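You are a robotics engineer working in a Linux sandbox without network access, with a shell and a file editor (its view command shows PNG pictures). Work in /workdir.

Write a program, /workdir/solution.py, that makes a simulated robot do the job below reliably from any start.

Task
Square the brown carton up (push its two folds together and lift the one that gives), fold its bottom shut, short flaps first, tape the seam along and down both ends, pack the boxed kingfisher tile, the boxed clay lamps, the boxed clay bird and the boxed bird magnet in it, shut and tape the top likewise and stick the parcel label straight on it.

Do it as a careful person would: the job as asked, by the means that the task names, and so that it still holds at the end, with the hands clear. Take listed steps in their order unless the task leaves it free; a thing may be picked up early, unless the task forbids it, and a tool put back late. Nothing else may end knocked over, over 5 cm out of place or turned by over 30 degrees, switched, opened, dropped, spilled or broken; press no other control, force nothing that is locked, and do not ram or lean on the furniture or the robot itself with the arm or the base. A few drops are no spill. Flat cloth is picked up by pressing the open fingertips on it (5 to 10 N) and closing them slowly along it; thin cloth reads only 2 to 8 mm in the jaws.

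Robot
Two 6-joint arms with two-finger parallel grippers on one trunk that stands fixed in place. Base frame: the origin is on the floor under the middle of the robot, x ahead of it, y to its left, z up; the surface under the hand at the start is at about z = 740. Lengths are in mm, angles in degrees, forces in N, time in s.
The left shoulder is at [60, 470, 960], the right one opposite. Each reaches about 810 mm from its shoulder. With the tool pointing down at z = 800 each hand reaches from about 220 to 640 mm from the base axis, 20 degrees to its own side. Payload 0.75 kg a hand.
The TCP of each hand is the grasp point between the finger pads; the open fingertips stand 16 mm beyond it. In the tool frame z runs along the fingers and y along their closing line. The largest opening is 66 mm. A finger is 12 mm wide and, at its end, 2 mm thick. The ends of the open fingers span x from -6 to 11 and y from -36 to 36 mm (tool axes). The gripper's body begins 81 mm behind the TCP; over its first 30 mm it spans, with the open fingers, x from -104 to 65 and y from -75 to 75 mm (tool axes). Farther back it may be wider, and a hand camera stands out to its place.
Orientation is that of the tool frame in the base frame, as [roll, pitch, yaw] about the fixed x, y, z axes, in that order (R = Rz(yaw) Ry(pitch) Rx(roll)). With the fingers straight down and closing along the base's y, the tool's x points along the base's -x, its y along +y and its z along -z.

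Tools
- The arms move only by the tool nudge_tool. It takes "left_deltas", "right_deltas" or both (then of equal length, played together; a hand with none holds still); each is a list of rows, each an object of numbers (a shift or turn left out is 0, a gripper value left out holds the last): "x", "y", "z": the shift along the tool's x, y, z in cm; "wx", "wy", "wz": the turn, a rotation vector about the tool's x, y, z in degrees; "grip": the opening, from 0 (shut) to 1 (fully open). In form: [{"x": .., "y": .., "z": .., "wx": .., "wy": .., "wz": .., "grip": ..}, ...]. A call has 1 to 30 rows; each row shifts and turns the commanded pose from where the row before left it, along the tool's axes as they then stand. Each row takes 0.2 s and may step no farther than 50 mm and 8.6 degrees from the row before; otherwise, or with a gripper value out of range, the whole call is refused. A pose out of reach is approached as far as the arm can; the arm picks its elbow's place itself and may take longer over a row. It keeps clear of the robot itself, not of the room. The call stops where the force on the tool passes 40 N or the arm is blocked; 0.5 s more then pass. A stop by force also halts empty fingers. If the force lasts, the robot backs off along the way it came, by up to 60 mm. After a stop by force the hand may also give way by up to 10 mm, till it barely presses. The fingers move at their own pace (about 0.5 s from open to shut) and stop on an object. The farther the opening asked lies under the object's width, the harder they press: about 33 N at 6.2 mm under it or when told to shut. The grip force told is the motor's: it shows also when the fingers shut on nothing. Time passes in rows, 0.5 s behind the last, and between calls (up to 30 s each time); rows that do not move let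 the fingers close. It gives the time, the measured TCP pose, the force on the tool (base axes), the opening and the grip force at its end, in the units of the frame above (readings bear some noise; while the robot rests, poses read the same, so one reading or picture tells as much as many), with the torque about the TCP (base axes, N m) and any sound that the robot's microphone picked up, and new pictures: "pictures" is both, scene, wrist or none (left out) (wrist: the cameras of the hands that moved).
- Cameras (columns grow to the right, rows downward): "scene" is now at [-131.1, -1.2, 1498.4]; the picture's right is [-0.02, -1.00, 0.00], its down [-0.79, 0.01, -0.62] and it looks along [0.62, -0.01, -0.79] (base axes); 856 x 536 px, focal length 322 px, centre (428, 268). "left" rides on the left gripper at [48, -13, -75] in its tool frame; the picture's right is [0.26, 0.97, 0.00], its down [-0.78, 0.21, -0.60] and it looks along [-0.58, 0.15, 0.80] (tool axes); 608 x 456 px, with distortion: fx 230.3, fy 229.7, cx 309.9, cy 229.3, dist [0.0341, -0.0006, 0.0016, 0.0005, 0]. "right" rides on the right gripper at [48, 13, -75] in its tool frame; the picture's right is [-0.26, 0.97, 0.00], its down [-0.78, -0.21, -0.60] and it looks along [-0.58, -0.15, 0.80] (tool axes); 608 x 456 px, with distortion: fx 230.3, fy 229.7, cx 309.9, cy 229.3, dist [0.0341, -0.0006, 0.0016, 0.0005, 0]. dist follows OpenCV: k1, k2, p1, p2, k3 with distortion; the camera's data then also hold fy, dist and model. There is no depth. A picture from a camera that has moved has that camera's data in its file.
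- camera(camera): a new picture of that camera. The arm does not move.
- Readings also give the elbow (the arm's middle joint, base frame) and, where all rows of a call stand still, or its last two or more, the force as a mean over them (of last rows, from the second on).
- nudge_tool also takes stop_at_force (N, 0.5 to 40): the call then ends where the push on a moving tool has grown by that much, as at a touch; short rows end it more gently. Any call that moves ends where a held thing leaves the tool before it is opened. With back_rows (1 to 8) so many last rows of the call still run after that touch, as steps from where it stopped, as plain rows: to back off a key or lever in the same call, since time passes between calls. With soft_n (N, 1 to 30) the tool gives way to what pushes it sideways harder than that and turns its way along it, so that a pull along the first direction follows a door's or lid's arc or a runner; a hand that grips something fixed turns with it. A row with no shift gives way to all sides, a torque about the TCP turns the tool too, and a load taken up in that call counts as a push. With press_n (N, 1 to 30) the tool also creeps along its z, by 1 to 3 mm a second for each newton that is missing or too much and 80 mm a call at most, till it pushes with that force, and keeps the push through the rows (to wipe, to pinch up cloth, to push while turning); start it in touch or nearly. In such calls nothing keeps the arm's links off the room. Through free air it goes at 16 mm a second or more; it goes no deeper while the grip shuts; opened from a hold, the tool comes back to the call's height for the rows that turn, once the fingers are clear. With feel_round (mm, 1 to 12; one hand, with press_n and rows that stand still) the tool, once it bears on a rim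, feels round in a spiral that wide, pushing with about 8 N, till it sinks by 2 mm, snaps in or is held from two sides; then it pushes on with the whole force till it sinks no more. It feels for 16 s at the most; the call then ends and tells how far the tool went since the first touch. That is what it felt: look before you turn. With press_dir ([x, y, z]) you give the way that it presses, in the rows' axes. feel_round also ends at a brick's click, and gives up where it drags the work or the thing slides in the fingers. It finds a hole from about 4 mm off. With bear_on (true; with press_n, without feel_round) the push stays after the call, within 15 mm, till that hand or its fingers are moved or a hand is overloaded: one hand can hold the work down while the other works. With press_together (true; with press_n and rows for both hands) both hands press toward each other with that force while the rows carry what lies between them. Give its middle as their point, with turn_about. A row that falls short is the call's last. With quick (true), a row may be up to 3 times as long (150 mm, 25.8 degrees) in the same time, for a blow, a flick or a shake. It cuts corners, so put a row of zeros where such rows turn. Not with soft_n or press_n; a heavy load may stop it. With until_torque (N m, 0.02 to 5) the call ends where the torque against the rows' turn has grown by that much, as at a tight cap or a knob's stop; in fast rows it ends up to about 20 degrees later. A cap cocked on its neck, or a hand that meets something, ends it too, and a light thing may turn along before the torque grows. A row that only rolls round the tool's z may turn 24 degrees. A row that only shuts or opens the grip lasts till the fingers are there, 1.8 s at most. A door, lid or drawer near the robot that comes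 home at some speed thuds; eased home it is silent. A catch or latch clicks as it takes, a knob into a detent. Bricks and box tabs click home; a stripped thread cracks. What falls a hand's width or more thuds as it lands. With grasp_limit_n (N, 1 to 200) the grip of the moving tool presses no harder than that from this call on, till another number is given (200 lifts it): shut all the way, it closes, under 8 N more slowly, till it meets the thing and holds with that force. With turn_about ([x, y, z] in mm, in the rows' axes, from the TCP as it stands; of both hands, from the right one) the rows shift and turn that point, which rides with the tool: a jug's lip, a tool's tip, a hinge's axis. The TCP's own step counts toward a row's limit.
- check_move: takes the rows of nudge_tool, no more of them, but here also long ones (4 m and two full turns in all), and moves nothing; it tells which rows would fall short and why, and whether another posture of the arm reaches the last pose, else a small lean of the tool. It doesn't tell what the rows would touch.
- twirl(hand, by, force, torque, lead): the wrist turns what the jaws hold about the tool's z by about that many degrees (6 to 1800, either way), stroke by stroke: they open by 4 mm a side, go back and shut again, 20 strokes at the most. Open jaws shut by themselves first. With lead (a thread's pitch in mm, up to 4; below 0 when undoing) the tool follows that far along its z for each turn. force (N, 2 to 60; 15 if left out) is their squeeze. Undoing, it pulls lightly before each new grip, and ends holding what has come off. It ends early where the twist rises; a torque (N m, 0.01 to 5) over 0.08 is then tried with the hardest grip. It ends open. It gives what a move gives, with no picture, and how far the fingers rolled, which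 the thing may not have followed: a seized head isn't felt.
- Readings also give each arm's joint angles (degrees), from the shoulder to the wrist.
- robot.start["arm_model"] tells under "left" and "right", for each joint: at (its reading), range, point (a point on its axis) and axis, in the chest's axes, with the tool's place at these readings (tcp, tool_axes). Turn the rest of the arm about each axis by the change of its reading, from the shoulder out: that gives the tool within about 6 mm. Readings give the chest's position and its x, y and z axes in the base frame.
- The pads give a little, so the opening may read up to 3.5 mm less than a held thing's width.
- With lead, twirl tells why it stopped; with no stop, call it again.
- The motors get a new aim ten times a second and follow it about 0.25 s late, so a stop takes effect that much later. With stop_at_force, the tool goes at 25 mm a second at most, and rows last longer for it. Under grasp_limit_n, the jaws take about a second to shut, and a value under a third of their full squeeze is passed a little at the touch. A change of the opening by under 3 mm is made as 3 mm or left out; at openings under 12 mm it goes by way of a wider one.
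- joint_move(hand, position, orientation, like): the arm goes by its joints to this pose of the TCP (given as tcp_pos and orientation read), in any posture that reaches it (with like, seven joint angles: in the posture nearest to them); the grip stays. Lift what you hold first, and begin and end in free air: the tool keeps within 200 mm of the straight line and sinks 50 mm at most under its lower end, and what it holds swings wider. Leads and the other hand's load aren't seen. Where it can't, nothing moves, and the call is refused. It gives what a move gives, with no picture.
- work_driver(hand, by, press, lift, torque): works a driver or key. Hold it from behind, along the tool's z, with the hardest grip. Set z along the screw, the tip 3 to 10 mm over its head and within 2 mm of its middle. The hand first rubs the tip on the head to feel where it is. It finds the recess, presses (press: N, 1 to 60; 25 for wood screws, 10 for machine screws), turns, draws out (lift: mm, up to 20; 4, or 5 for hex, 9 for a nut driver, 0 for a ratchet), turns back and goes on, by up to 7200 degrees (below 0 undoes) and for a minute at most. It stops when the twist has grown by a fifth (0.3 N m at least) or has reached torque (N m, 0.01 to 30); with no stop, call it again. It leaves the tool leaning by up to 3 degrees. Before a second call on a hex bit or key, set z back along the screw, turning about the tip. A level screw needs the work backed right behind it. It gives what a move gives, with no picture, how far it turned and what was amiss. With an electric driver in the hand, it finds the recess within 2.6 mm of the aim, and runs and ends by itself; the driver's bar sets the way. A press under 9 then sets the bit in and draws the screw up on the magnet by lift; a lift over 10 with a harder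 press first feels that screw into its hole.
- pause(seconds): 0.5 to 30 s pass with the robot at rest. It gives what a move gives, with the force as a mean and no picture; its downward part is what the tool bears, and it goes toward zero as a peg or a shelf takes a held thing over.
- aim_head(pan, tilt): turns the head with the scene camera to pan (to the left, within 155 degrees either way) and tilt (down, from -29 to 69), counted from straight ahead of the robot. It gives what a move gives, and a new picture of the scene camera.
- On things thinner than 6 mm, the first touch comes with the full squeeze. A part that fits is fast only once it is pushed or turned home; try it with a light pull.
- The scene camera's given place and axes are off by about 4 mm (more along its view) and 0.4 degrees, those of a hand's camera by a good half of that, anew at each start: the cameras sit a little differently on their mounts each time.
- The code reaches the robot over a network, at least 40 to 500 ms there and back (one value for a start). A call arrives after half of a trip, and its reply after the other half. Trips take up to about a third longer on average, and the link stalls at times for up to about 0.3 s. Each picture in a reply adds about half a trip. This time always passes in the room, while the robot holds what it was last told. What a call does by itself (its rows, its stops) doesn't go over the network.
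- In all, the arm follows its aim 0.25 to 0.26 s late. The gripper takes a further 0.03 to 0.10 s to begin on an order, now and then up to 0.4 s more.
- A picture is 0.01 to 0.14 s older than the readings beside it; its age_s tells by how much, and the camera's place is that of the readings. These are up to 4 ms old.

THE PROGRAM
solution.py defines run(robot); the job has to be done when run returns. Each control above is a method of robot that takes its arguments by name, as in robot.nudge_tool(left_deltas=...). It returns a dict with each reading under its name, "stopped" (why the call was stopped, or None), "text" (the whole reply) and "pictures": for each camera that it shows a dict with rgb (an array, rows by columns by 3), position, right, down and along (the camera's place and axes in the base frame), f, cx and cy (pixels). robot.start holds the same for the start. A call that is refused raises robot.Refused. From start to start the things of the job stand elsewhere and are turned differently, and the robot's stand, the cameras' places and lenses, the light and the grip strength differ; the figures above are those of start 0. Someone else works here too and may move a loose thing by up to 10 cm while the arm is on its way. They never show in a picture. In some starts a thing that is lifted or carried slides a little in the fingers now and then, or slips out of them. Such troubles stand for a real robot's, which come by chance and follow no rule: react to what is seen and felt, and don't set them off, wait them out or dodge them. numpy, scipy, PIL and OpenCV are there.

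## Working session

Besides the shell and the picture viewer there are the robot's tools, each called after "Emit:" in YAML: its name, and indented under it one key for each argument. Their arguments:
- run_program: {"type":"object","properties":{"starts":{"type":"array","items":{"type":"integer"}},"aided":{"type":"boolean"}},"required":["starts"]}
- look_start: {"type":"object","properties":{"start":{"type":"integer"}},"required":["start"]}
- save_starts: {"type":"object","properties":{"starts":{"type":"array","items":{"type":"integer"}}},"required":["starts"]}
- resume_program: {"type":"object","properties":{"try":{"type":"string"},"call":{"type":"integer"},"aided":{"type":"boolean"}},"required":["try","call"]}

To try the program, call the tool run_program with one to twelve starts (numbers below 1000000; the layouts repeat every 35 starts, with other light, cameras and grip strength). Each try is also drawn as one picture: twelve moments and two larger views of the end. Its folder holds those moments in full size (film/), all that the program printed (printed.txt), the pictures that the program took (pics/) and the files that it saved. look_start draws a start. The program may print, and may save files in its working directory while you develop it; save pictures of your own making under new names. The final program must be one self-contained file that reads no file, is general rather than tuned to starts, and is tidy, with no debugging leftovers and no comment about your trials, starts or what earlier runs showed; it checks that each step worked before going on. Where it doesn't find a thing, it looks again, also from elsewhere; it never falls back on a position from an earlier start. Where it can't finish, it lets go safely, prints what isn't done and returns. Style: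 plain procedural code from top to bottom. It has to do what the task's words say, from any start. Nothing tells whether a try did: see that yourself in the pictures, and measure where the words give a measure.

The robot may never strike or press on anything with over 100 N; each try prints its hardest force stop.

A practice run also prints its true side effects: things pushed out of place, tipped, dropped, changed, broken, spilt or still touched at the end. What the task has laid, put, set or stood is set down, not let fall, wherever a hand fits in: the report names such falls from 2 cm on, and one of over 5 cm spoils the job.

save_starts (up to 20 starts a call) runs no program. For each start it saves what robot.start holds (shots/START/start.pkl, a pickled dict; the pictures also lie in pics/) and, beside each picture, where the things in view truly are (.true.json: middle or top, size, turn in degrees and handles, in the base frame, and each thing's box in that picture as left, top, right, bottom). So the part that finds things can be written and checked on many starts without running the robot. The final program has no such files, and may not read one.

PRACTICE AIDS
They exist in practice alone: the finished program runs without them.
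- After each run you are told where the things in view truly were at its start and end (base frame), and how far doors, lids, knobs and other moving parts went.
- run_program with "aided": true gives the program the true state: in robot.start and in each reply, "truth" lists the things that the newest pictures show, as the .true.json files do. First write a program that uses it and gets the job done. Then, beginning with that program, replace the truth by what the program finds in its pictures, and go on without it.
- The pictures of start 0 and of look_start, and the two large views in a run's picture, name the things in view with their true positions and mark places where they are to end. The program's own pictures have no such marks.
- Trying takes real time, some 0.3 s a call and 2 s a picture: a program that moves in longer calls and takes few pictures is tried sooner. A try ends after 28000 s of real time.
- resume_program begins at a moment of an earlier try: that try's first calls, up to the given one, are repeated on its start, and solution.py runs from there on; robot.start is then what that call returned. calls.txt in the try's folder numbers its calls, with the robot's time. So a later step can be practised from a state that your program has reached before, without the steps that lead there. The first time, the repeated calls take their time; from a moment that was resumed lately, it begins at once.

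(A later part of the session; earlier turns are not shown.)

```bash
cd /workdir && cat src/a_core.py
```

```text
"""Square up a flat carton, tape its bottom, pack four boxed goods, tape its top and label it.

Lengths are in mm, angles in degrees, forces in N. A pose is (position, rotation matrix).
"""
import itertools
from types import SimpleNamespace

import cv2
import numpy as np
import scipy.sparse as sparse
from scipy.sparse.csgraph import connected_components
from scipy.spatial.transform import Rotation

X, Y, Z = np.eye(3)
HANDS = ("left", "right")
TABLE = 740.0
TIP = np.array([0, 0, 16.0])  # between the fingertips, tool axes
NOW = SimpleNamespace()       # the robot, its newest readings and what is known of the scene
ARM = {}                      # per hand: calibration, aim and command


class Failed(Exception):
    """A step did not work."""


class OutOfReach(Failed):
    """An arm cannot follow a route."""


# ---------------------------------------------------------------- geometry

def unit(v):
    v = np.asarray(v, float)
    return v / np.linalg.norm(v)


def cross(a, b):
    return np.array([a[1] * b[2] - a[2] * b[1], a[2] * b[0] - a[0] * b[2], a[0] * b[1] - a[1] * b[0]])


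def sin(a):
    return np.sin(np.radians(a))


def cos(a):
    return np.cos(np.radians(a))


def wrap(a, period=360):
    return (a + period / 2) % period - period / 2


def azimuth(v):
    return np.degrees(np.arctan2(v[1], v[0]))


def rot_y(a):
    c, s = cos(a), sin(a)
    return np.array([[c, 0, s], [0, 1, 0], [-s, 0, c]])


def rot_z(a):
    c, s = cos(a), sin(a)
    return np.array([[c, -s, 0], [s, c, 0], [0, 0, 1]])


def turn(vector):
    return Rotation.from_rotvec(vector, degrees=True).as_matrix()


def turn_of(matrix):
    return Rotation.from_matrix(matrix).as_rotvec(degrees=True)


def tool(along, x=None, y=None):
    """The tool's rotation with its fingers along a direction and its x or y near another."""
    z = unit(along)
    y = cross(z, x) if y is None else np.asarray(y, float)
    y = unit(y - z * (y @ z))
    return np.column_stack([cross(y, z), y, z])


def leaning(toward, tilt, roll=0):
    """The tool's rotation with its fingers down and its body leaning by `tilt` toward a level direction."""
    return tool(-toward * sin(tilt) - Z * cos(tilt), x=toward * cos(tilt) - Z * sin(tilt)) @ rot_z(roll)


def at(point, rotation, own=TIP):
    """The pose that brings the tool's point `own` to `point`."""
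    return np.asarray(point, float) - rotation @ own, rotation


# ---------------------------------------------------------------- the arms

SHOULDER = {"left": np.array([60.0, 470, 960]), "right": np.array([60.0, -470, 960])}
MIRROR = {"left": -1, "right": 1}
UPPER_ARM, ELBOW_SET, FOREARM, WRIST_TO_TCP = 305.85, 11.23, 300.0, 199.7
JOINT_LOW = np.array([-175, -104, 18, -175, -105, -175.0])
JOINT_HIGH = np.array([175, 70, 178, 175, 126, 175.0])
FRICTION = np.array([0.12, 0.5, 0.1, 0.13, 0.12, 0.15])  # lag of each joint, degrees
FRICTION_PER_LOAD = 0.075                                # further lag per N m
SAG = np.array([0, 0.17, 0.09, 0.5, 0.25, 0])            # degrees per N m of the arm's weight
GIVE = np.array([0.35, 0.235, 0.155, 0.85, 0.45, 1.5])   # degrees per N m of outer load
PLATFORM = (175.0, 833.0)                                # its front edge and its top
BODY = np.array([[-5, y, -95, 30] for y in (-55, 0, 55)]  # balls that cover the hand: x, y, z, radius
                + [[-88, 0, -122, 32], [52, 0, -87, 24], [0, 0, -150, 40], [0, 0, -200, 45]], float)


def links(hand, q):
    """TCP pose, elbow, wrist centre and joint axes for joint angles q."""
    s = MIRROR[hand]
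    base = rot_z(s * q[0])
    elbow = SHOULDER[hand] + base @ rot_y(q[1] + ELBOW_SET)[:, 2] * UPPER_ARM
    fore = base @ rot_y(q[1] + q[2])
    wrist = elbow + fore[:, 2] * FOREARM
    rolled = fore @ rot_z(s * q[3])
    rotation = rolled @ rot_y(q[4]) @ rot_z(s * q[5])
    axes = np.array([s * Z, base[:, 1], base[:, 1], s * fore[:, 2], rolled[:, 1], s * rotation[:, 2]])
    return wrist + rotation[:, 2] * WRIST_TO_TCP, rotation, elbow, wrist, axes


def forward(hand, q):
    return links(hand, q)[:2]


def inverse(hand, pose):
    """Both wrist postures that reach the pose; none if it is too far."""
    s = MIRROR[hand]
    w = pose[0] - pose[1][:, 2] * WRIST_TO_TCP - SHOULDER[hand]
    c = (w @ w - UPPER_ARM ** 2 - FOREARM ** 2) / (2 * UPPER_ARM * FOREARM)
    if abs(c) > 1:
        return []
    bend = np.degrees(np.arccos(c))
    lean = np.degrees(np.arctan2(np.hypot(w[0], w[1]), w[2]) - np.arctan2(FOREARM * sin(bend), UPPER_ARM + FOREARM * c))
    m = (rot_z(azimuth(w)) @ rot_y(lean + bend)).T @ pose[1]
    q4, q5, q6 = azimuth(m[:, 2]), np.degrees(np.arccos(np.clip(m[2, 2], -1, 1))), azimuth([-m[2, 0], m[2, 1]])
    arm = [s * azimuth(w), lean - ELBOW_SET, bend + ELBOW_SET]
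    return [np.array(arm + [s * q4, q5, s * q6]), np.array(arm + [s * wrap(q4 + 180), -q5, s * wrap(q6 + 180)])]


def nearest(hand, pose, near):
    options = [near + wrap(q - near) for q in inverse(hand, pose)]
    return min(options, key=lambda q: np.abs(q - near).sum(), default=None)


def margin(q):
    return -99 if q is None else np.minimum(q - JOINT_LOW, JOINT_HIGH - q).min()


def headroom(hand, q):
    """How far the gripper's body, its cameras and the wrist stay clear of the robot's platform."""
    p, rotation = forward(hand, q)
    points = p + BODY[:, :3] @ rotation.T
    ahead, above = points[:, 0] - PLATFORM[0], points[:, 2] - PLATFORM[1]
    return (np.hypot(np.maximum(ahead, 0), np.maximum(above, 0)) + np.minimum(np.maximum(ahead, above), 0) - BODY[:, 3]).min()


def torques(hand, q, push):
    """What the arm's own weight asks of each joint, and what its load and a push do, in N m."""
    arm = ARM[hand]
    p, rotation, elbow, wrist, axes = links(hand, q)
    pivots = np.array([SHOULDER[hand], SHOULDER[hand], elbow, wrist, wrist, wrist])

    def torque(point, force):
        return (np.cross(point - pivots, force) * axes).sum(1) / 1000

    weight = (torque((SHOULDER[hand] + elbow) / 2, -7.85 * Z) * (np.arange(6) < 2)
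              + torque((elbow + wrist) / 2, -7.85 * Z) * (np.arange(6) < 3)
              + torque(wrist + 90 * rotation[:, 2], -8.8 * Z))
    return weight, torque(p + rotation @ arm.load_at, -arm.load * Z) + torque(p + rotation @ arm.push_at, -push)


def command_for(hand, q, way, push):
    """The pose to ask for so that the soft joints come to q while the tool exerts `push`."""
    arm, (weight, outer) = ARM[hand], torques(hand, q, push)
    lag = way * (FRICTION + FRICTION_PER_LOAD * np.abs(weight + outer))
    return q - arm.offset + lag - SAG * weight - GIVE * outer + arm.trim


def call(name, **arguments):
    try:
        reply = getattr(NOW.robot, name)(**arguments)
    except NOW.robot.Refused as refusal:
        raise Failed("the robot refused a move: " + str(refusal)) from None
    NOW.read = {key: value for key, value in NOW.read.items() if "mean" not in key}
    NOW.read.update({key: value for key, value in reply.items() if key != "pictures"})
    if reply["stopped"]:
        for hand in HANDS:
            rebase(hand)
    return reply


def joints_read(hand):
    return np.delete(np.array(NOW.read[hand + "_joint angles"], float), 2)


def pose_read(hand):
    rotation = Rotation.from_euler("xyz", NOW.read[hand + "_orientation"], degrees=True).as_matrix()
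    return np.array(NOW.read[hand + "_tcp_pos"], float), rotation


def joints(hand):
    """The true joint angles, refined by the finer pose reading."""
    rough = joints_read(hand)
    fine = nearest(hand, pose_read(hand), rough)
    if fine is None or np.abs(fine - rough).max() > 0.5:
        fine = rough
    return fine + ARM[hand].offset


def where(hand, own=None):
    """The true pose of the tool, or the true place of one of its points."""
    p, rotation = forward(hand, joints(hand))
    return (p, rotation) if own is None else p + rotation @ own


def aim(hand):
    return forward(hand, ARM[hand].q)


def shifted(hand, by):
    p, rotation = aim(hand)
    return p + by, rotation


def force(hand):
    return np.array(NOW.read.get(hand + "_mean force") or NOW.read[hand + "_contact_force"], float)


def opening(hand):
    return NOW.read[hand + "_grip_width"]


def rebase(hand):
    """Take the place where the hand is as its aim and command, as the robot does for both hands after a stop."""
    arm = ARM[hand]
    arm.q, arm.command = joints(hand), pose_read(hand)
    arm.way, arm.trim, arm.push, arm.adrift = np.zeros(6), np.zeros(6), np.zeros(3), True


def play(paths, grip=None, push=None, rest=2, **options):
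    """Run the hands along equally long lists of joint angles. True unless the robot stopped them."""
    commands = {}
    for hand, path in paths.items():
        arm = ARM[hand]
        before, after = arm.push, np.asarray((push or {}).get(hand, arm.push), float)
        commands[hand] = [arm.command]
        for k, q in enumerate(path):
            step = q - arm.q
            arm.way = np.clip(arm.way + step / 0.1, -1, 1)
            arm.trim = arm.trim * np.exp(-np.abs(step) / 12)
            arm.q, arm.push = q, before + (after - before) * (k + 1) / len(path)
            commands[hand].append(forward(hand, command_for(hand, q, arm.way, arm.push)))
        arm.command = commands[hand][-1]
    rows = {hand: [] for hand in paths}
    for k in range(len(commands[hand]) - 1):
        steps = {h: (c[k][1].T @ (c[k + 1][0] - c[k][0]), turn_of(c[k][1].T @ c[k + 1][1])) for h, c in commands.items()}
        parts = 1 + int(max(max(np.linalg.norm(s) / 49, np.linalg.norm(w) / 8.5) for s, w in steps.values()))
        for h, (s, w) in steps.items():
            for i in range(parts):
                values = np.r_[turn(w * i / parts).T @ s / parts / 10, w / parts]
                rows[h].append(dict(zip(("x", "y", "z", "wx", "wy", "wz"), map(float, values))))
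    for hand in rows:
        rows[hand] += [{} for _ in range(rest)]
        if grip and hand in grip:
            rows[hand][0]["grip"] = float(np.clip(grip[hand] / 66, 0, 1))
    for first in range(0, len(rows[hand]), 30):
        reply = call("nudge_tool", **{h + "_deltas": r[first:first + 30] for h, r in rows.items()}, **options)
        NOW.stop = reply["stopped"] or ("short" if "out of reach" in reply["text"] else None)
        if NOW.stop:
            for h in paths:
                rebase(h)
            return False
    return True


def trace(routes, speed, spin, starts=None):
    """Joint paths that lead the hands together on straight lines through their poses; None if out of reach."""
    routes = {h: r if isinstance(r, list) else [r] for h, r in routes.items()}
    paths = {h: [starts[h] if starts else ARM[h].q] for h in routes}
    for k in range(max(map(len, routes.values()))):
        legs = {}
        for h, route in routes.items():
            (p, rotation), goal = forward(h, paths[h][-1]), route[min(k, len(route) - 1)]
            legs[h] = p, rotation, goal[0] - p, turn_of(rotation.T @ goal[1])
        count = max(1, int(np.ceil(5 * max(max(np.linalg.norm(s) / speed, np.linalg.norm(w) / spin) for _, _, s, w in legs.values()) - 0.05)))
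        for h, (p, rotation, s, w) in legs.items():
            for share in np.arange(1, count + 1) / count:
                q = nearest(h, (p + s * share, rotation @ turn(w * share)), paths[h][-1])
                if margin(q) < min(0, margin(paths[h][0])):
                    return None
                paths[h].append(q)
    return {h: path[1:] for h, path in paths.items()}


def by_hand(left, right):
    return {hand: value for hand, value in zip(HANDS, (left, right)) if value is not None}


def go(left=None, right=None, speed=150, spin=35, **options):
    """Move along straight lines through a pose or a list of poses for each hand."""
    paths = trace(by_hand(left, right), speed, spin)
    if paths is None:
        raise OutOfReach("a pose is out of reach")
    if not play(paths, **options):
        raise Failed("a move was stopped: " + NOW.stop)


def both(routes, first, last=None, **options):
    """Move both hands to one pose of their routes, or along a stretch of them."""
    go(*[routes[hand][first] if last is None else routes[hand][first:last] for hand in HANDS], **options)


def posture(hand, pose):
    """The joint angles for a pose, with the forearm rolled least; None if out of reach."""
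    return min((q for q in inverse(hand, pose) if margin(q) > 2), key=lambda q: abs(q[3]), default=None)


def hand_clearance(pose, width, points):
    """How clear a gripper, with its fingers, cameras and wrist, stays of points."""
    parts = [([-5, 0, -95.5], [30, 75, 14.5]), ([-85, 0, -122], [25, 22, 23]), ([52, 0, -87], [13, 28, 13])]
    parts += [([0, 0, -175], [45 * cos(a), 45 * sin(a), 65]) for a in (20, 45, 70)]
    for near, far in ((0, 8), (8, 18), (18, 30), (30, 44), (44, 61), (61, 97)):
        back = (near + far) / 2
        thick = min(2 + 0.38 * back, 25)
        parts += [([0, side * (width + thick) / 2, 16 - back], [min(6 + 0.29 * back, 27), thick / 2, (far - near) / 2]) for side in (-1, 1)]
    middles, halves = np.array(parts).transpose(1, 0, 2)
    local = (points - pose[0]) @ pose[1]
    local = local[np.linalg.norm(local + Z * 100, axis=1) < 180]
    return outside(local[:, None], (middles, np.eye(3), halves)).min(initial=40)


def room(hand, poses, clear_of=np.zeros((0, 3))):
    """What is left to joint limits, a straight wrist, the platform and given points on the way through poses; and the first joint angles."""
    found = [(-99, None)]
    for first in inverse(hand, poses[0]):
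        path = trace({hand: list(poses)}, 200, 60, {hand: first})
        if path and min(abs(q[4]) for q in path[hand]) < 14:
            path = trace({hand: list(poses)}, 40, 15, {hand: first})
        if path:
            spare = min(min(margin(q), abs(q[4]), headroom(hand, q), hand_clearance(forward(hand, q), 0, clear_of) + 4) for q in path[hand] + [first])
            found.append((spare - abs(first[3]) / 1000, first))
    return max(found, key=lambda item: item[0])


def roomiest(hand, options, route, enough=22, **more):
    """The first option whose route has room enough, else the best one: its route, first joint angles and the option."""
    best = (3, None, None)
    for option in options:
        spare, first = room(hand, route(option), **more)
        if spare > best[0]:
            best = spare, first, option
        if spare >= enough:
            break
    if best[1] is None:
        raise OutOfReach("a pose is out of reach")
    return route(best[2]), best[1], best[2]


def glide(goals, **options):
    """Move evenly by the joints to the angles given per hand."""
    count = 1
    for hand, q in goals.items():
        poses = [forward(hand, ARM[hand].q + (q - ARM[hand].q) * share) for share in np.linspace(0, 1, 9)]
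        for a, b in zip(poses, poses[1:]):
            count = max(count, 8 * np.linalg.norm(a[0] - b[0]) / 44, np.linalg.norm(turn_of(a[1].T @ b[1])))
        count = max(count, np.abs(q - ARM[hand].q).max() / 11)
    shares = np.linspace(0, 1, int(np.ceil(count)) + 1)[1:]
    done = play({h: [ARM[h].q + (q - ARM[h].q) * share for share in shares] for h, q in goals.items()}, **options)
    if not done and NOW.stop != "short":
        raise Failed("a move was stopped: " + NOW.stop)
    for hand, q in goals.items():
        if not done or np.abs(joints(hand) - q).max() > 12:
            anchor(hand, q)


def swing(left=None, right=None, **options):
    """Move by the joints through free air. Rows cannot pass a straight wrist, so a short joint move does."""
    goals = by_hand(left, right)
    for hand in goals:
        if ARM[hand].adrift:
            anchor(hand, ARM[hand].q)
    straight = {h: ARM[h].q + (q - ARM[h].q) * ARM[h].q[4] / (ARM[h].q[4] - q[4]) for h, q in goals.items() if ARM[h].q[4] * q[4] < 0}
    if straight:
        bend = {hand: np.eye(6)[4] * 13 * np.sign(goals[hand][4]) for hand in straight}
        glide({h: straight[h] - bend[h] if h in straight else (ARM[h].q + q) / 2 for h, q in goals.items()}, **options)
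        for hand in straight:
            anchor(hand, straight[hand] + bend[hand])
    glide(goals, **options)


def balls(hand, q, width):
    """Middles and radii of balls that cover fingers, gripper and forearm."""
    p, rotation, elbow, wrist, _ = links(hand, q)
    fingers = [[0, side * (width / 2 + out), z, radius] for side in (-1, 1) for out, z, radius in ((0, 10, 8), (4, -10, 15), (8, -35, 22), (10, -62, 27))]
    own = np.vstack([fingers, BODY])
    forearm = wrist + np.outer(np.linspace(0.2, 1, 5), elbow - wrist)
    return np.vstack([p + own[:, :3] @ rotation.T, forearm]), np.r_[own[:, 3], [45] * 5]


def outside(points, block):
    """How far points lie outside a block given as (middle, axes, half sizes); below zero within it."""
    over = np.abs((points - block[0]) @ block[1]) - block[2]
    return np.linalg.norm(np.maximum(over, 0), axis=-1) + np.minimum(over.max(-1), 0)


def clearances(postures, blocks):
    """For joint angles of both arms: how clear each is of each block, and how clear they are of each other."""
    (a, a_size), (b, b_size) = [balls(hand, postures[hand], opening(hand)) for hand in HANDS]
    apart = (np.linalg.norm(a[:, None] - b, axis=2) - a_size[:, None] - b_size).min()
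    return np.array([apart - 15] + [(outside(p, block) - size).min() for p, size in ((a, a_size), (b, b_size)) for block in blocks])


def rise(*hands):
    """Stop pushing and draw hands up and back along their fingers, or raise the arms where that is out of reach."""
    for hand in hands:
        ARM[hand].push, by = np.zeros(3), 160 if ARM[hand].holds == "gun" else 80
        try:
            go(**{hand: shifted(hand, (Z - aim(hand)[1][:, 2] / 2) * by)}, speed=80)
        except Failed:
            play({hand: list(np.linspace(ARM[hand].q, np.maximum(ARM[hand].q - np.eye(6)[1] * by / 7, JOINT_LOW), 7))})


def travel(left=None, right=None, **options):
    """Move to joint angles by a way that keeps clear of the things on the table, raising the arms as need be."""
    goals, blocks = by_hand(left, right), obstacles()
    start = {hand: ARM[hand].q for hand in HANDS}
    end = {**start, **goals}
    needed = np.minimum(20, np.minimum(clearances(start, blocks), clearances(end, blocks)) - 2)

    def aside(postures, up, out):
        return {h: np.maximum(q - [out, up, 0, 0, 0, 0], JOINT_LOW + 5) if h in goals else q for h, q in postures.items()}

    best = (-np.inf, None)
    detours = [(0, 0), (12, 0), (0, 14), (12, 14), (25, 0), (25, 25), (40, 15)]
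    for first, last in sorted(((a, b) for a in detours for b in detours), key=lambda pair: np.sum(pair)):
        stops = [start] + [aside(start, *first)] * any(first) + [aside(end, *last)] * any(last) + [end]
        spare = min((clearances({h: a[h] + (b[h] - a[h]) * share for h in HANDS}, blocks) - needed).min()
                    for a, b in zip(stops, stops[1:])
                    for share in np.linspace(0, 1, 3 + int(max(np.abs(a[h] - b[h]).max() for h in HANDS) / 7)))
        if spare > best[0] + 1:
            best = spare, stops
        if spare >= 0:
            break
    for stop in best[1][1:]:
        swing(*[stop[h] if h in goals else None for h in HANDS], rest=2 if stop is end else 0, **options)


def miss(hand, own=TIP):
    """How far a point of the tool lies from its aim."""
    p, rotation = aim(hand)
    return where(hand, own) - p - rotation @ own


def settle(*hands, within=1.0, own=TIP, along=1):
    """In free air, trim the commands till the tools are at their aims, or are so along an axis."""
    for _ in range(3):
        off = [h for h in hands if np.linalg.norm(miss(h, own) * along) > within and np.linalg.norm(force(h)) < 13]
        if not off:
            break
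        for hand in off:
            arm = ARM[hand]
            rest = np.clip(arm.q - joints(hand), -1.5, 1.5)
            matters = np.abs(rest) > 0.06
            arm.way = np.where(matters, np.sign(rest), arm.way)
            arm.trim = arm.trim + rest * matters * 0.9
        play({h: [ARM[h].q] for h in off}, rest=1)


def jaws(limit=200, **widths):
    """Open or shut the grippers to so many mm, pressing no harder than the limit."""
    rows = {h + "_deltas": [{"grip": float(np.clip(w / 66, 0, 1))}, {}] for h, w in widths.items()}
    call("nudge_tool", grasp_limit_n=limit, **rows)


def anchor(hand, q):
    """Send the arm to joint angles by an absolute command, so that the command is known exactly."""
    arm = ARM[hand]
    arm.way = np.where(np.abs(q - arm.q) > 0.3, np.sign(q - arm.q), arm.way)
    arm.q, arm.trim, arm.push, arm.adrift = q, np.zeros(6), np.zeros(3), False
    asked = command_for(hand, q, arm.way, arm.push)
    arm.command = forward(hand, asked)
    angles = Rotation.from_matrix(arm.command[1]).as_euler("xyz", degrees=True)
    call("joint_move", hand=hand, position=arm.command[0].tolist(), orientation=angles.tolist(), like=np.insert(asked, 2, 0).tolist())


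def wake(robot):
    NOW.robot, NOW.read = robot, {key: value for key, value in robot.start.items() if key != "pictures"}
    for hand in HANDS:
        ARM[hand] = SimpleNamespace(offset=np.zeros(6), holds=None, load=0.0, load_at=np.zeros(3), push_at=TIP)
        rebase(hand)
```

```bash
cd /workdir && sed -n 1,480p src/e_steps.py
```

```text
# ---------------------------------------------------------------- closing in

def close_in(hover, find, within=6):
    """Hover at a thing and look again from there, till it lies where it was last seen. Gives what hovering gave."""
    for _ in range(5):
        result, postures = hover(), [ARM[hand].q for hand in HANDS]
        if find() < within:
            return result if all(ARM[hand].q is q for hand, q in zip(HANDS, postures)) else hover()
    raise Failed("a thing would not keep still")


def begin_both(options, route, enough, own=None):
    """Choose a route about the carton for each hand, and go with shut fingers to where they begin."""
    def hover():
        chosen = {hand: roomiest(hand, options, lambda option: route(hand, option), enough, clear_of=loose_points()) for hand in HANDS}
        travel(*[chosen[hand][1] for hand in HANDS], grip={"left": 0, "right": 0})
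        return chosen

    for hand in HANDS:
        ARM[hand].push_at = own(hand) if own else TIP
    routes = {hand: route(hand, option) for hand, (_, _, option) in close_in(hover, find_carton, 10).items()}
    both(routes, 0, rest=0)
    return routes


# ---------------------------------------------------------------- squaring up

CORNER, EDGE = np.array([6, 0, 16.0]), np.array([0, -33, 16.0])  # of the shut left fingertips, of the open right one


def fold_stop(out, up, tilt=20):
    """The left hand's pose with its shut fingertips beside the left fold."""
    c, e, n = sleeve()
    return at(c - e * (105 + out) - n * 35 + Z * up, tool(e * sin(tilt) - Z * cos(tilt), x=e), CORNER)


def fold_lifter(out, up, angle=2):
    """The right hand's pose with one fingertip at the right fold, which first rises from the elbow: the shoulder bears the push."""
    c, e, n = sleeve()
    point = c + e * (105 + out + 150 * cos(angle)) - n * 35 + Z * (up + 150 * (sin(angle) - sin(2)))
    tilt, sway = np.interp(angle, [10, 80], [18, 45]), np.interp(angle, [2, 10, 25], [-2, 3, 0])
    return at(point, turn(unit(cross(Z, point - SHOULDER["right"])) * sway) @ tool(-e * sin(tilt) - Z * cos(tilt), x=-n), EDGE)


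def dragged(hand, angle, shift=0):
    """The flat carton as it lies when a hand has dragged its end round by an angle, and so far to the left."""
    c, e, _ = sleeve()
    return carton_state(c + (e - rot_z(-angle) @ e) * (75 - 108 * MIRROR[hand]) - e * shift, NOW.box.az - angle, "sleeve", 2)


def drag_needed(hand, spare):
    """How far the flat carton has to turn and shift for the right hand to clear the gun and its board, or the left one the robot."""
    box, states = NOW.box, [dragged(hand, angle) for angle in range(25)]
    roll = np.array([NOW.gun.middle + rot_z(NOW.gun.az) @ [39 + 55 * cos(a), 7.5 + 55 * sin(a), 28] for a in range(0, 360, 10)])
    for angle, NOW.box in enumerate(states):
        if NOW.box.az < -106 or spare < (fold_stop(0, 0)[0][0] - 392 if hand == "left" else hand_clearance(fold_lifter(7, 0), 66, roll)):
            break
    (c, e, n), NOW.box = sleeve(), box
    return angle, max(0, 13 + spare - off_board(c + e * 255 - n * 35)) * (hand == "right")


def drag_flat(hand, *drag):
    """Turn and shift the flat carton by dragging one end along under the fingertips."""
    (c, e, n), side = sleeve(), MIRROR[hand]
    ARM[hand].push_at = TIP
    log("drag", "%s%d,%.0f" % (hand[0], *drag))  # DEV

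    def on_carton(up, angle=0, shift=0):
        along = rot_z(-angle) @ e * side
        point = c + e * (75 - 108 * side - shift) + along * 258 - n * 35 + Z * (up + 10 + side)
        return at(point, leaning(along, 18, 45 + 45 * side))

    travel(**{hand: roomiest(hand, (130, 100), lambda high: [on_carton(high), on_carton(0)], 5)[1]}, grip={hand: 0})
    go(**{hand: on_carton(65)})
    if find_flat() < 10:
        go(**{hand: on_carton(13)})
        go(**{hand: on_carton(0)}, speed=30, push={hand: -Z * 7})
        go(**{hand: on_carton(0, *drag)}, speed=35, push={hand: unit(on_carton(0, *drag)[0] - on_carton(0)[0]) * 4 - Z * 7}, rest=3)
        go(**{hand: on_carton(20, *drag)}, push={hand: 0 * Z}, speed=60, rest=0)
        go(**{hand: on_carton(110, *drag)})
        NOW.box = dragged(hand, *drag)
        find_flat()


def hover_at_folds():
    """Bring the hands over the folds."""
    for hand in HANDS * 2:
        if any(drag_needed(hand, 3)):
            drag_flat(hand, *drag_needed(hand, 10))
    high, low = (fold_stop(8, 150), fold_lifter(8, 150)), (fold_stop(-10, 60), fold_lifter(6, 75))
    travel(*[roomiest(hand, [0], lambda _: [a, b])[1] for hand, a, b in zip(HANDS, high, low)], grip={"left": 0, "right": 66})
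    go(*low)


def open_carton():
    """Push the two folds together, lift the right one till the walls stand, and pin the carton down by that fold."""
    def stop(out, up=0, angle=0):
        return fold_stop(out, floor + up, np.interp(angle, [45, 70], [20, 28]))

    def span():
        return np.linalg.norm((where("right", EDGE) - where("left", CORNER)) @ np.column_stack([e, Z]))

    def raise_wall(angle, push, **options):
        go(stop(0.5, 0, angle), fold_lifter(0.5, asked, angle), speed=np.interp(angle, [2, 25], [20, 50]),
           push={"left": e * push - min(push, 5) * Z, "right": -(e * cos(angle) + Z * sin(angle)) * push}, **options)

    close_in(hover_at_folds, find_flat)
    ARM["left"].push_at, ARM["right"].push_at = CORNER, EDGE
    (_, e, _), floor = sleeve(), 4.1

    # Feel for the table with both hands. The left one first edges a good aside that stands too near its fold.
    crowded = hand_clearance(fold_stop(6, floor), 0, loose_points()) < 8
    if crowded:
        go(left=[stop(-32, 19), stop(36, 19)], speed=50)
    go([stop(-10, 17), stop(6, 15)], fold_lifter(7, 18), speed=80, rest=0)
    go(stop(6, -6), fold_lifter(6, -5), speed=25, rest=3)
    felt, table = where("left", CORNER)[2] - TABLE, where("right", EDGE)[2] - TABLE - 0.8
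    log("table %.1f %.1f" % (felt - floor, table), bool(crowded), force("left")[2], force("right")[2])  # DEV
    if max(felt - floor, table) > 6.5:
        if felt - floor > 6.5:  # the carton lies too near the goods' board
            rise(*HANDS)
            drag_flat("left", 0, -20)
        raise Failed("the fingertips did not get down beside the folds")
    NOW.edge_height = asked = np.clip(NOW.edge_height or table + FOLD_EDGE, table + 7, table + 11)
    floor = felt
    go(stop(6), fold_lifter(8, asked + 4), speed=30, rest=0)
    go(left=stop(-2), speed=20, push={"left": -2 * Z})
    NOW.box.middle = NOW.box.middle + e * max(0, (where("left", CORNER) - NOW.box.middle) @ e + 107)

    # The right fingertip has to meet the fold's edge: lower it lifts the whole carton, higher it slips over.
    for _ in range(7):
        go(stop(1), fold_lifter(6, asked + 4), push={"left": -2 * Z, "right": 0 * Z}, speed=30, rest=1)
        for push in (3, 8):
            raise_wall(2, push)
            height, slipped = where("right", EDGE)[2] - TABLE, span() < 356
            if slipped:
                NOW.edge_height = min(max(height - 4, table + 5), NOW.edge_height)
            wrong = 3 if slipped else height - NOW.edge_height
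            if not -2.5 < wrong < 2:
                break
        log("edge off %.1f s%.1f" % (wrong, span()))  # DEV
        if -1.8 < wrong < 1:
            break
        asked -= 0.7 * np.clip(wrong, -3, 3)
    for push in (16, 19, 22, 24, 26):
        if span() < 353:
            NOW.edge_height -= 1
            raise Failed("a fingertip slipped over its fold")
        raise_wall(2, push)
        if (force("right") - force("left")) @ e > 54 or force("right") @ e > 31:
            break

    flat = span()
    for angle, share in ((5, 1), (8, 0.9), (11, 0.8), (16, 0.7), (25, 0.55)):
        raise_wall(angle, push * share)
    log("span %.1f -> %.1f push %d" % (flat, span(), push))  # DEV
    if not 2.2 < flat - span() < 16:
        for angle in (16, 8, 2):
            raise_wall(angle, 6)
        NOW.edge_height += 1.3 if flat - span() < 8 else -0.7
        raise Failed("the fold did not give")
    for angle, push in ((35, 8), (50, 5), (65, 4), (77, 5), (85, 11)):
        raise_wall(angle, push)
    go(stop(14, 14, 90), fold_lifter(0.5, asked, 89), push={"left": 0 * Z, "right": -e * 1.5 - Z * 11}, speed=30)
    go(left=[stop(30, 46, 90), stop(60, 156, 90)], speed=100)
    NOW.box.shear = 90


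def flap_grip():
    """Where the left bottom flap of the lying carton is pinched."""
    c, e, n = sleeve()
    return c - e * 105 + 75 * (e * cos(NOW.box.shear) + Z * sin(NOW.box.shear)) - n * 100.5 + Z * 3.5


def find_pinched(point):
    """Find the lying carton whose flap is pinched at a point, which holds its walls square."""
    _, e, n = sleeve()
    NOW.box.middle, NOW.box.shear = np.r_[(point + e * 105 + n * 100.5)[:2], TABLE], 90
    find_sleeve()


def pin_sleeve(point):
    """Press the right fingertip down on the upper right edge of the carton that is pinched at a point."""
    ARM["right"].push_at = EDGE
    find_pinched(point)
    poses = [fold_lifter(-4, FOLD_EDGE + up, NOW.box.shear) for up in (100, 55, 0)]
    travel(right=roomiest("right", [0], lambda _: poses)[1], grip={"right": 66})
    go(right=poses[1])
    go(right=poses[2], speed=35, push={"right": -Z * 11})


def stand_carton(pinned):
    """Pinch the left bottom flap, overbend the creases while the right hand pins the carton, and stand it bottom up."""
    ARM["left"].push_at = np.zeros(3)
    goal = np.r_[work_place(), 963.5]

    def pinching(e, pitch):
        n = cross(Z, e)
        return tool(n * cos(pitch) - Z * sin(pitch), x=-Z * cos(pitch) - n * sin(pitch))

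    def flip(hand, pitch, point):
        """From the pinch up and round to the work place; the right jaws let their flap turn."""
        e, middle, poses = sleeve()[1], point + sleeve()[1] * LONG, []
        for share in np.linspace(0, 1, 10):
            side = rot_z(wrap(-90 - NOW.box.az) * share) @ e
            place = middle + (goal - middle) * share + Z * (40 - 25 * share + 45 * sin(180 * share))
            turned = min(share / 0.88, 1) * min(90, 127 - pitch) if hand == "left" else np.interp(share, [0, 0.88, 1], [0, 24, 38])
            poses.append((place + side * LONG * MIRROR[hand], pinching(side, pitch + turned)))
        return poses

    def route(hand, pitch, point):
        e = sleeve()[1]
        place, rotation = point + e * LONG * (1 + MIRROR[hand]), pinching(e, pitch)
        back = place - sleeve()[2] * 54
        return [(back + e * 30 * MIRROR[hand] + Z * 90, rotation), (back + Z * 52, rotation), (place, rotation)] + flip(hand, pitch, point)

    find_sleeve()
    _, first, pitch = roomiest("left", (35, 40, 45, 30), lambda pitch: route("left", pitch, flap_grip()), 12)
    travel(left=first, grip={"left": 66})
    for tries_left in (2, 1, 0):
        close_in(lambda: go(left=route("left", pitch, flap_grip())[1], grip={"left": 66}), find_sleeve, 12)
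        point, e = flap_grip(), sleeve()[1]
        go(left=route("left", pitch, point)[2], speed=60)
        settle("left", own=np.zeros(3), within=2)
        jaws(20, left=0)
        if 0.3 < opening("left") < 9:
            break
        jaws(left=66)
        if not tries_left:
            raise Failed("the left hand missed the flap")
    if not pinned:
        pin_sleeve(point)
    arc = [(point + 210 * (Z * sin(a) + e * (1 - cos(a))), pinching(e, pitch)) for a in np.linspace(0, 48, 7)]
    go(arc[1:], aim("right"), speed=100, push={"right": -4 * Z})
    call("pause", seconds=8)
    go(arc[-2::-1], shifted("right", Z * 30 + e * 25), speed=100, push={"right": 0 * Z})
    point = point + e * max(8, (point + e * 2 * LONG)[1] - 80)
    go(left=(point, pinching(e, pitch)), speed=60)
    ARM["right"].push_at = np.zeros(3)
    find_pinched(point)
    right, first, _ = roomiest("right", (35, 42, 50, 58), lambda pitch: route("right", pitch, point), 12)
    travel(right=first, grip={"right": 66})
    go(right=right[1])
    go(right=right[2], speed=60)
    jaws(5, right=0)
    go(flip("left", pitch, point), right[3:], speed=120, spin=30)
    go(*[[shifted(hand, -Z * 12), shifted(hand, X * 16 - Z * 14)] for hand in HANDS], speed=40)
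    jaws(left=30, right=30)
    go(*[(aim(hand)[0] + Z * 58 - X * 20, turn(-Y * 10) @ aim(hand)[1]) for hand in HANDS])
    NOW.box = carton_state(work_place() + [40, 0], -88, "bottom up", 86)
    find_stood()


# ---------------------------------------------------------------- the flaps

def lead_in(angle, up=42):
    """Places (out, up) from a flap's hinge for a fingertip that gets under the splayed flap and raises it."""
    if angle > -8:
        return [(25, up)]
    return [(FLAP * sin(-angle) + 22, FLAP * cos(angle) - 16)] + [(FLAP * sin(-a) + 7, FLAP * cos(a) - 16) for a in np.linspace(angle, -10, 3)]


def fold_short_flaps(farthest, seconds):
    """Fold both short flaps deep into the carton and hold them, so that they stay down."""
    def route(hand, sway):
        (top, e, m), lead = lid(), lead_in(min(NOW.box.flaps[:2]))
        out = e * MIRROR[hand]

        def pose(x, z, angle=0):
            rotation = turn(e * (sway + np.interp(angle, [90, 150], [0, 9 - sway]))) @ leaning(out, np.interp(angle, [95, 150], [25, 1]), 90 * MIRROR[hand])
            return at(top + out * (LONG + x) + Z * (z - 5.75) + m * 8, rotation)

        arc = np.r_[np.linspace(0, farthest, 11), np.linspace(farthest, 60, 6)[1:]]
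        return ([pose(lead[0][0], 110)] + [pose(*place) for place in lead]
                + [pose(4 * cos(a) - 42 * sin(a), 42 * cos(a) + 2 * sin(a), a) for a in arc] + [pose(-10, 110)])

    routes = begin_both((0, 8, -8), route, 10)
    both(routes, 1, speed=120)
    both(routes, 2, -6, speed=70)
    call("pause", seconds=seconds)
    both(routes, -6, 99, speed=90)
    NOW.box.flaps[:2], NOW.box.shear = 86, np.clip(NOW.box.shear, 87.5, 92.5)
    find_flaps(0, 1)


def fold_long_flaps(seconds):
    """Fold both long flaps over the short ones and hold them; they spring back about half way.

    The hands push against each other. If one flap is already down, its hand first pins the carton by it.
    """
    def route(hand, option):
        (top, e, m), lead = lid(), lead_in(min(NOW.box.flaps[2:]), 67)
        side, out = e * MIRROR[hand], -m * MIRROR[hand]
        arc = [(a, np.interp(a, [0, 16, 60], [67, 66, 48])) for a in np.r_[np.linspace(0, 94, 7), 70, 50, 30]]
        places = [(lead[0][0], 105)] + lead + [(5 * cos(a) - r * sin(a), r * cos(a) + 5 * sin(a)) for a, r in arc] + [(0, 105)]
        return [at(top - e * 20 - side * 3 + out * (WIDE + x) + Z * (z - 1.75), leaning(rot_z(option[0]) @ side, option[1])) for x, z in places]

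    routes = begin_both([(0, 43), (10, 43), (-10, 43), (0, 50), (20, 45), (-20, 45)], route, 15)
    both(routes, 1, speed=120)
    if max(NOW.box.flaps[2:]) > 30:
        for hand in HANDS[::1 if NOW.box.flaps[2] > NOW.box.flaps[3] else -1]:
            go(**{hand: routes[hand][2:-4]}, speed=60)
            go(**{hand: routes[hand][-5]}, push={hand: -Z * 8})
    else:
        both(routes, 2, -4, speed=60)
    call("pause", seconds=seconds)
    both(routes, -4, push={hand: 0 * Z for hand in HANDS}, speed=60, rest=0)
    both(routes, -3, 99, speed=80)
    NOW.box.flaps[2:], NOW.box.shear = 48, 90
    find_long_flaps()


def within_reach(step, *arguments):
    """Do a step where the carton stands or, if the hands can't, at the work place."""
    try:
        step(*arguments)
    except OutOfReach:
        shift_carton(work_place(), -90, 0.5)
        step(*arguments)


def fold_flaps():
    """Short flaps first, again if they rise too far for the long ones to pass; then the long ones."""
    for farthest, seconds in ((152, 12), (156, 20), (160, 28)):
        if min(NOW.box.flaps[:2]) < 82 and max(NOW.box.flaps[2:]) < 25:
            within_reach(fold_short_flaps, farthest, seconds)
    if min(NOW.box.flaps[:2]) < 75:
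        raise Failed("the short flaps would not stay folded")
    for seconds in (10, 20, 28):
        if min(NOW.box.flaps[2:]) < 40:
            within_reach(fold_long_flaps, seconds)
    if min(NOW.box.flaps[2:]) < 35:
        raise Failed("the long flaps would not stay folded")


def splay_flaps():
    """Bend the four top flaps outward, out of the gripper's way."""
    def route(hand, sway):
        (top, e, m), poses = lid(), []
        side = e * MIRROR[hand]
        out, half, farthest = (side, LONG, 80) if short else (-m * MIRROR[hand], WIDE, 105)
        for a in np.r_[-18, np.linspace(0, farthest, 7)]:
            tilt = np.interp(a, [0, farthest], [5, 15] if short else [28, 15])
            rotation = leaning(rot_z(sway) @ side, tilt, 90 * MIRROR[hand] * short - sway)
            poses.append(at(top - e * 30 * (not short) + out * (half + 55 * sin(a) - 5 * cos(a)) + Z * (55 * cos(a) + 3 * sin(a) - 1.75 - 4 * short), rotation))
        return [(poses[0][0] + Z * 55, poses[0][1])] + poses + [(poses[-1][0] + Z * 105 + side * 20, poses[-1][1])]

    for short, pair in ((True, [0, 1]), (False, [2, 3])) * 2:
        if max(NOW.box.flaps[pair]) > -25:
            routes = begin_both((0, 20, -20, 40, -40), route, 10)
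            both(routes, 1, speed=100)
            both(routes, 2, -1, speed=70)
            call("pause", seconds=2)
            both(routes, -1, speed=90)
            NOW.box.flaps[pair] = -35 if short else -42
            find_flaps(*pair)


# ---------------------------------------------------------------- moving the carton

def clasping(hand, point, e, sway, tilt, out):
    """The pose that lays the back of the shut fingers against a wall that lies so far out from a point in the carton."""
    side = e * MIRROR[hand]
    return at(point + side * out, turn(e * sway) @ leaning(side, tilt, 90 * MIRROR[hand]), finger_back(hand))


def finger_back(hand):
    return TIP + Y * 2 * MIRROR[hand]


def squeeze(az, newtons):
    return {hand: rot_z(az) @ X * -MIRROR[hand] * newtons for hand in HANDS}


def carry_clasped(stations, options, landed, newtons, half=LONG):
    """Clasp two walls and carry the carton through what stations() lists: (point, azimuth from wall to wall, roll about that line).

    Then the carton is as `landed` says. If it follows a fingertip that has dug into the card, that one is prised out.
    """
    def pose(hand, option, station, out=0, up=0):
        return clasping(hand, station[0] + Z * up, rot_z(station[1]) @ X, option[0] + station[2], option[1], half + out)

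    def route(hand, option):
        way = stations()
        places = [(way[0], 45, 60), (way[0], 14)] + [(station,) for station in way] + [(way[-1], 20), (way[-1], 45, 60)]
        return [pose(hand, option, *place) for place in places]

    def prising(hand):
        ways = [[routes[hand][-3]] + [pose(hand, (sway, 12), last, out) for out in (5, 22)] for sway in range(-45, 46, 15)]
        ways.sort(key=lambda way: np.linalg.norm(way[0][1] - way[1][1]))
        return next((way for way in ways if room(hand, way)[0] > 6), routes[hand][-3:])

    routes, push = begin_both(options, route, 18, finger_back), 3
    first, *_, last = stations()
    both(routes, 1)
    for _ in range(2):  # hands that stop short of their aims press the harder
        both(routes, 2, speed=25, push=squeeze(first[1], push))
        push = np.clip(newtons + 0.55 * (miss("left") - miss("right")) @ rot_z(first[1]) @ X, -4, 14)
    both(routes, 3, -2, speed=70, spin=22, push=squeeze(last[1], push), rest=3)
    both(routes, -2, speed=60, push=squeeze(0, 0))
    vars(NOW.box).update(landed)
    find_carton(movable=())
    log("clasp push %.1f drift %.1f" % (push, (NOW.box.middle - last[0]) @ rot_z(last[1]) @ X))  # DEV
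    if abs((NOW.box.middle - last[0]) @ rot_z(last[1]) @ X) > 10:
        ways = {hand: prising(hand) for hand in HANDS}
        both(ways, 0, speed=40, push=squeeze(last[1], push - 1.5))
        both(ways, 1, speed=40)
        both(ways, 2, speed=40, push=squeeze(0, 0))
        vars(NOW.box).update(landed)
    both(routes, -1)


def shove_carton(place):
    """Bring the carton nearer to a place with one hand: by the inside of a wall if it is open, else from behind."""
    (top, e, m), faces, things, is_open = lid(), dotted(carton_faces(NOW.box), 10), loose_points(), max(NOW.box.flaps) < 20
    way, half = max(((e, LONG), (-e, LONG), (m, WIDE), (-m, WIDE)), key=lambda side: side[0][:2] @ (place - top[:2]))
    gap, start = way[:2] @ (place - top[:2]), top + way * (half - 32 if is_open else -half - 32)
    best = (3, None, None, None)
    for depth, az, tilt, roll in itertools.product((28, 10, -8) if is_open else (32,), range(0, 360, 30), (10, 25, 40), (0, 90, -90)):
        poses = [at(start + way * ahead + Z * (up - depth), leaning(rot_z(az) @ X, tilt, roll))
                 for ahead, up in ((0, 130), (0, 65), (0, 0), (gap + 22, 0), (gap, 0), (gap, 130))]
        for hand in HANDS:
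            if best[0] < 15 and ARM[hand].holds is None and min(hand_clearance(pose, 0, faces) for pose in poses[:3]) > 6:
                best = max(best, (*room(hand, poses, things), hand, poses), key=lambda plan: plan[0])
    _, first, hand, poses = best
    if hand is None:
        raise OutOfReach("the carton is out of reach")
    ARM[hand].push_at = TIP
    travel(**{h: first if h == hand else lookout(h, top) for h in HANDS}, grip={hand: 0})
    go(**{hand: poses[1:]}, speed=60)
    NOW.box.middle = NOW.box.middle + way * gap


def carry_level(place, az, tilts, half=LONG):
    """Carry the standing carton to a place and a heading by its end walls, or by its long ones."""
    box, quarter = NOW.box, 90 * (half == WIDE)

    def stations():
        start, height, lift = box.middle[:2], lid()[0][2] - 42, 20 * (box.stance == "bottom up")
        between = [(start + (place - start) * share, box.az + (az - box.az) * share) for share in np.linspace(0, 1, 5)]
        way = [(start, box.az, 0)] + [(beside_board(point, heading, 10), heading, lift) for point, heading in between] + [(place, az, 0)]
        return [(np.r_[point, height + up], heading + quarter, 0) for point, heading, up in way]

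    options = [(sway, tilt) for tilt in tilts for sway in (0, 15, -15, 30, -30, 45, -45)]
    carry_clasped(stations, options, {"middle": np.r_[place, TABLE], "az": az}, 7.5 if NOW.packed else 4.7, half)


def shift_carton(place, az, slack=1):
    """Bring the standing carton to a place and a heading, unless it is about there. Splayed flaps leave no room to clasp it."""
    box = NOW.box
    splayed = min(box.flaps[:2]) < -20
    for _ in range(5):
        gap = np.linalg.norm(box.middle[:2] - place)
        if gap < 25 and splayed or gap < 20 * slack and abs(box.az - az) < 7 * slack:
            return
        try:
            carry_level(place, az, () if splayed else (21, 27, 35) if min(box.flaps[:2]) > 60 else (42, 48, 37))
            slack *= 1.5
        except OutOfReach:
            shove_carton(place if splayed else work_place())
        find_carton([hand for hand in HANDS if ARM[hand].holds is None])
    raise Failed("the carton could not be moved")


def turn_round():
    """Turn the shut carton till its other end is to the right."""
    place = np.array([tape_place()[0][0], work_place()[1]])
    shift_carton(place, -135)
    carry_level(place, -225, (21, 27, 35), WIDE)
    NOW.box.az += 180
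    find_carton()


def roll_carton(stance):
    """Roll the carton a quarter turn away from the robot: most of it in the air, the rest over its edge."""
    box, first = NOW.box, stance == "on its side"
    before, after = (118.75, 78.5) if first else (78.5, 60.0)  # the hands' height over the table
    goal = np.r_[roll_place()[0] if first else work_place()[0], roll_place()[1], TABLE]
```

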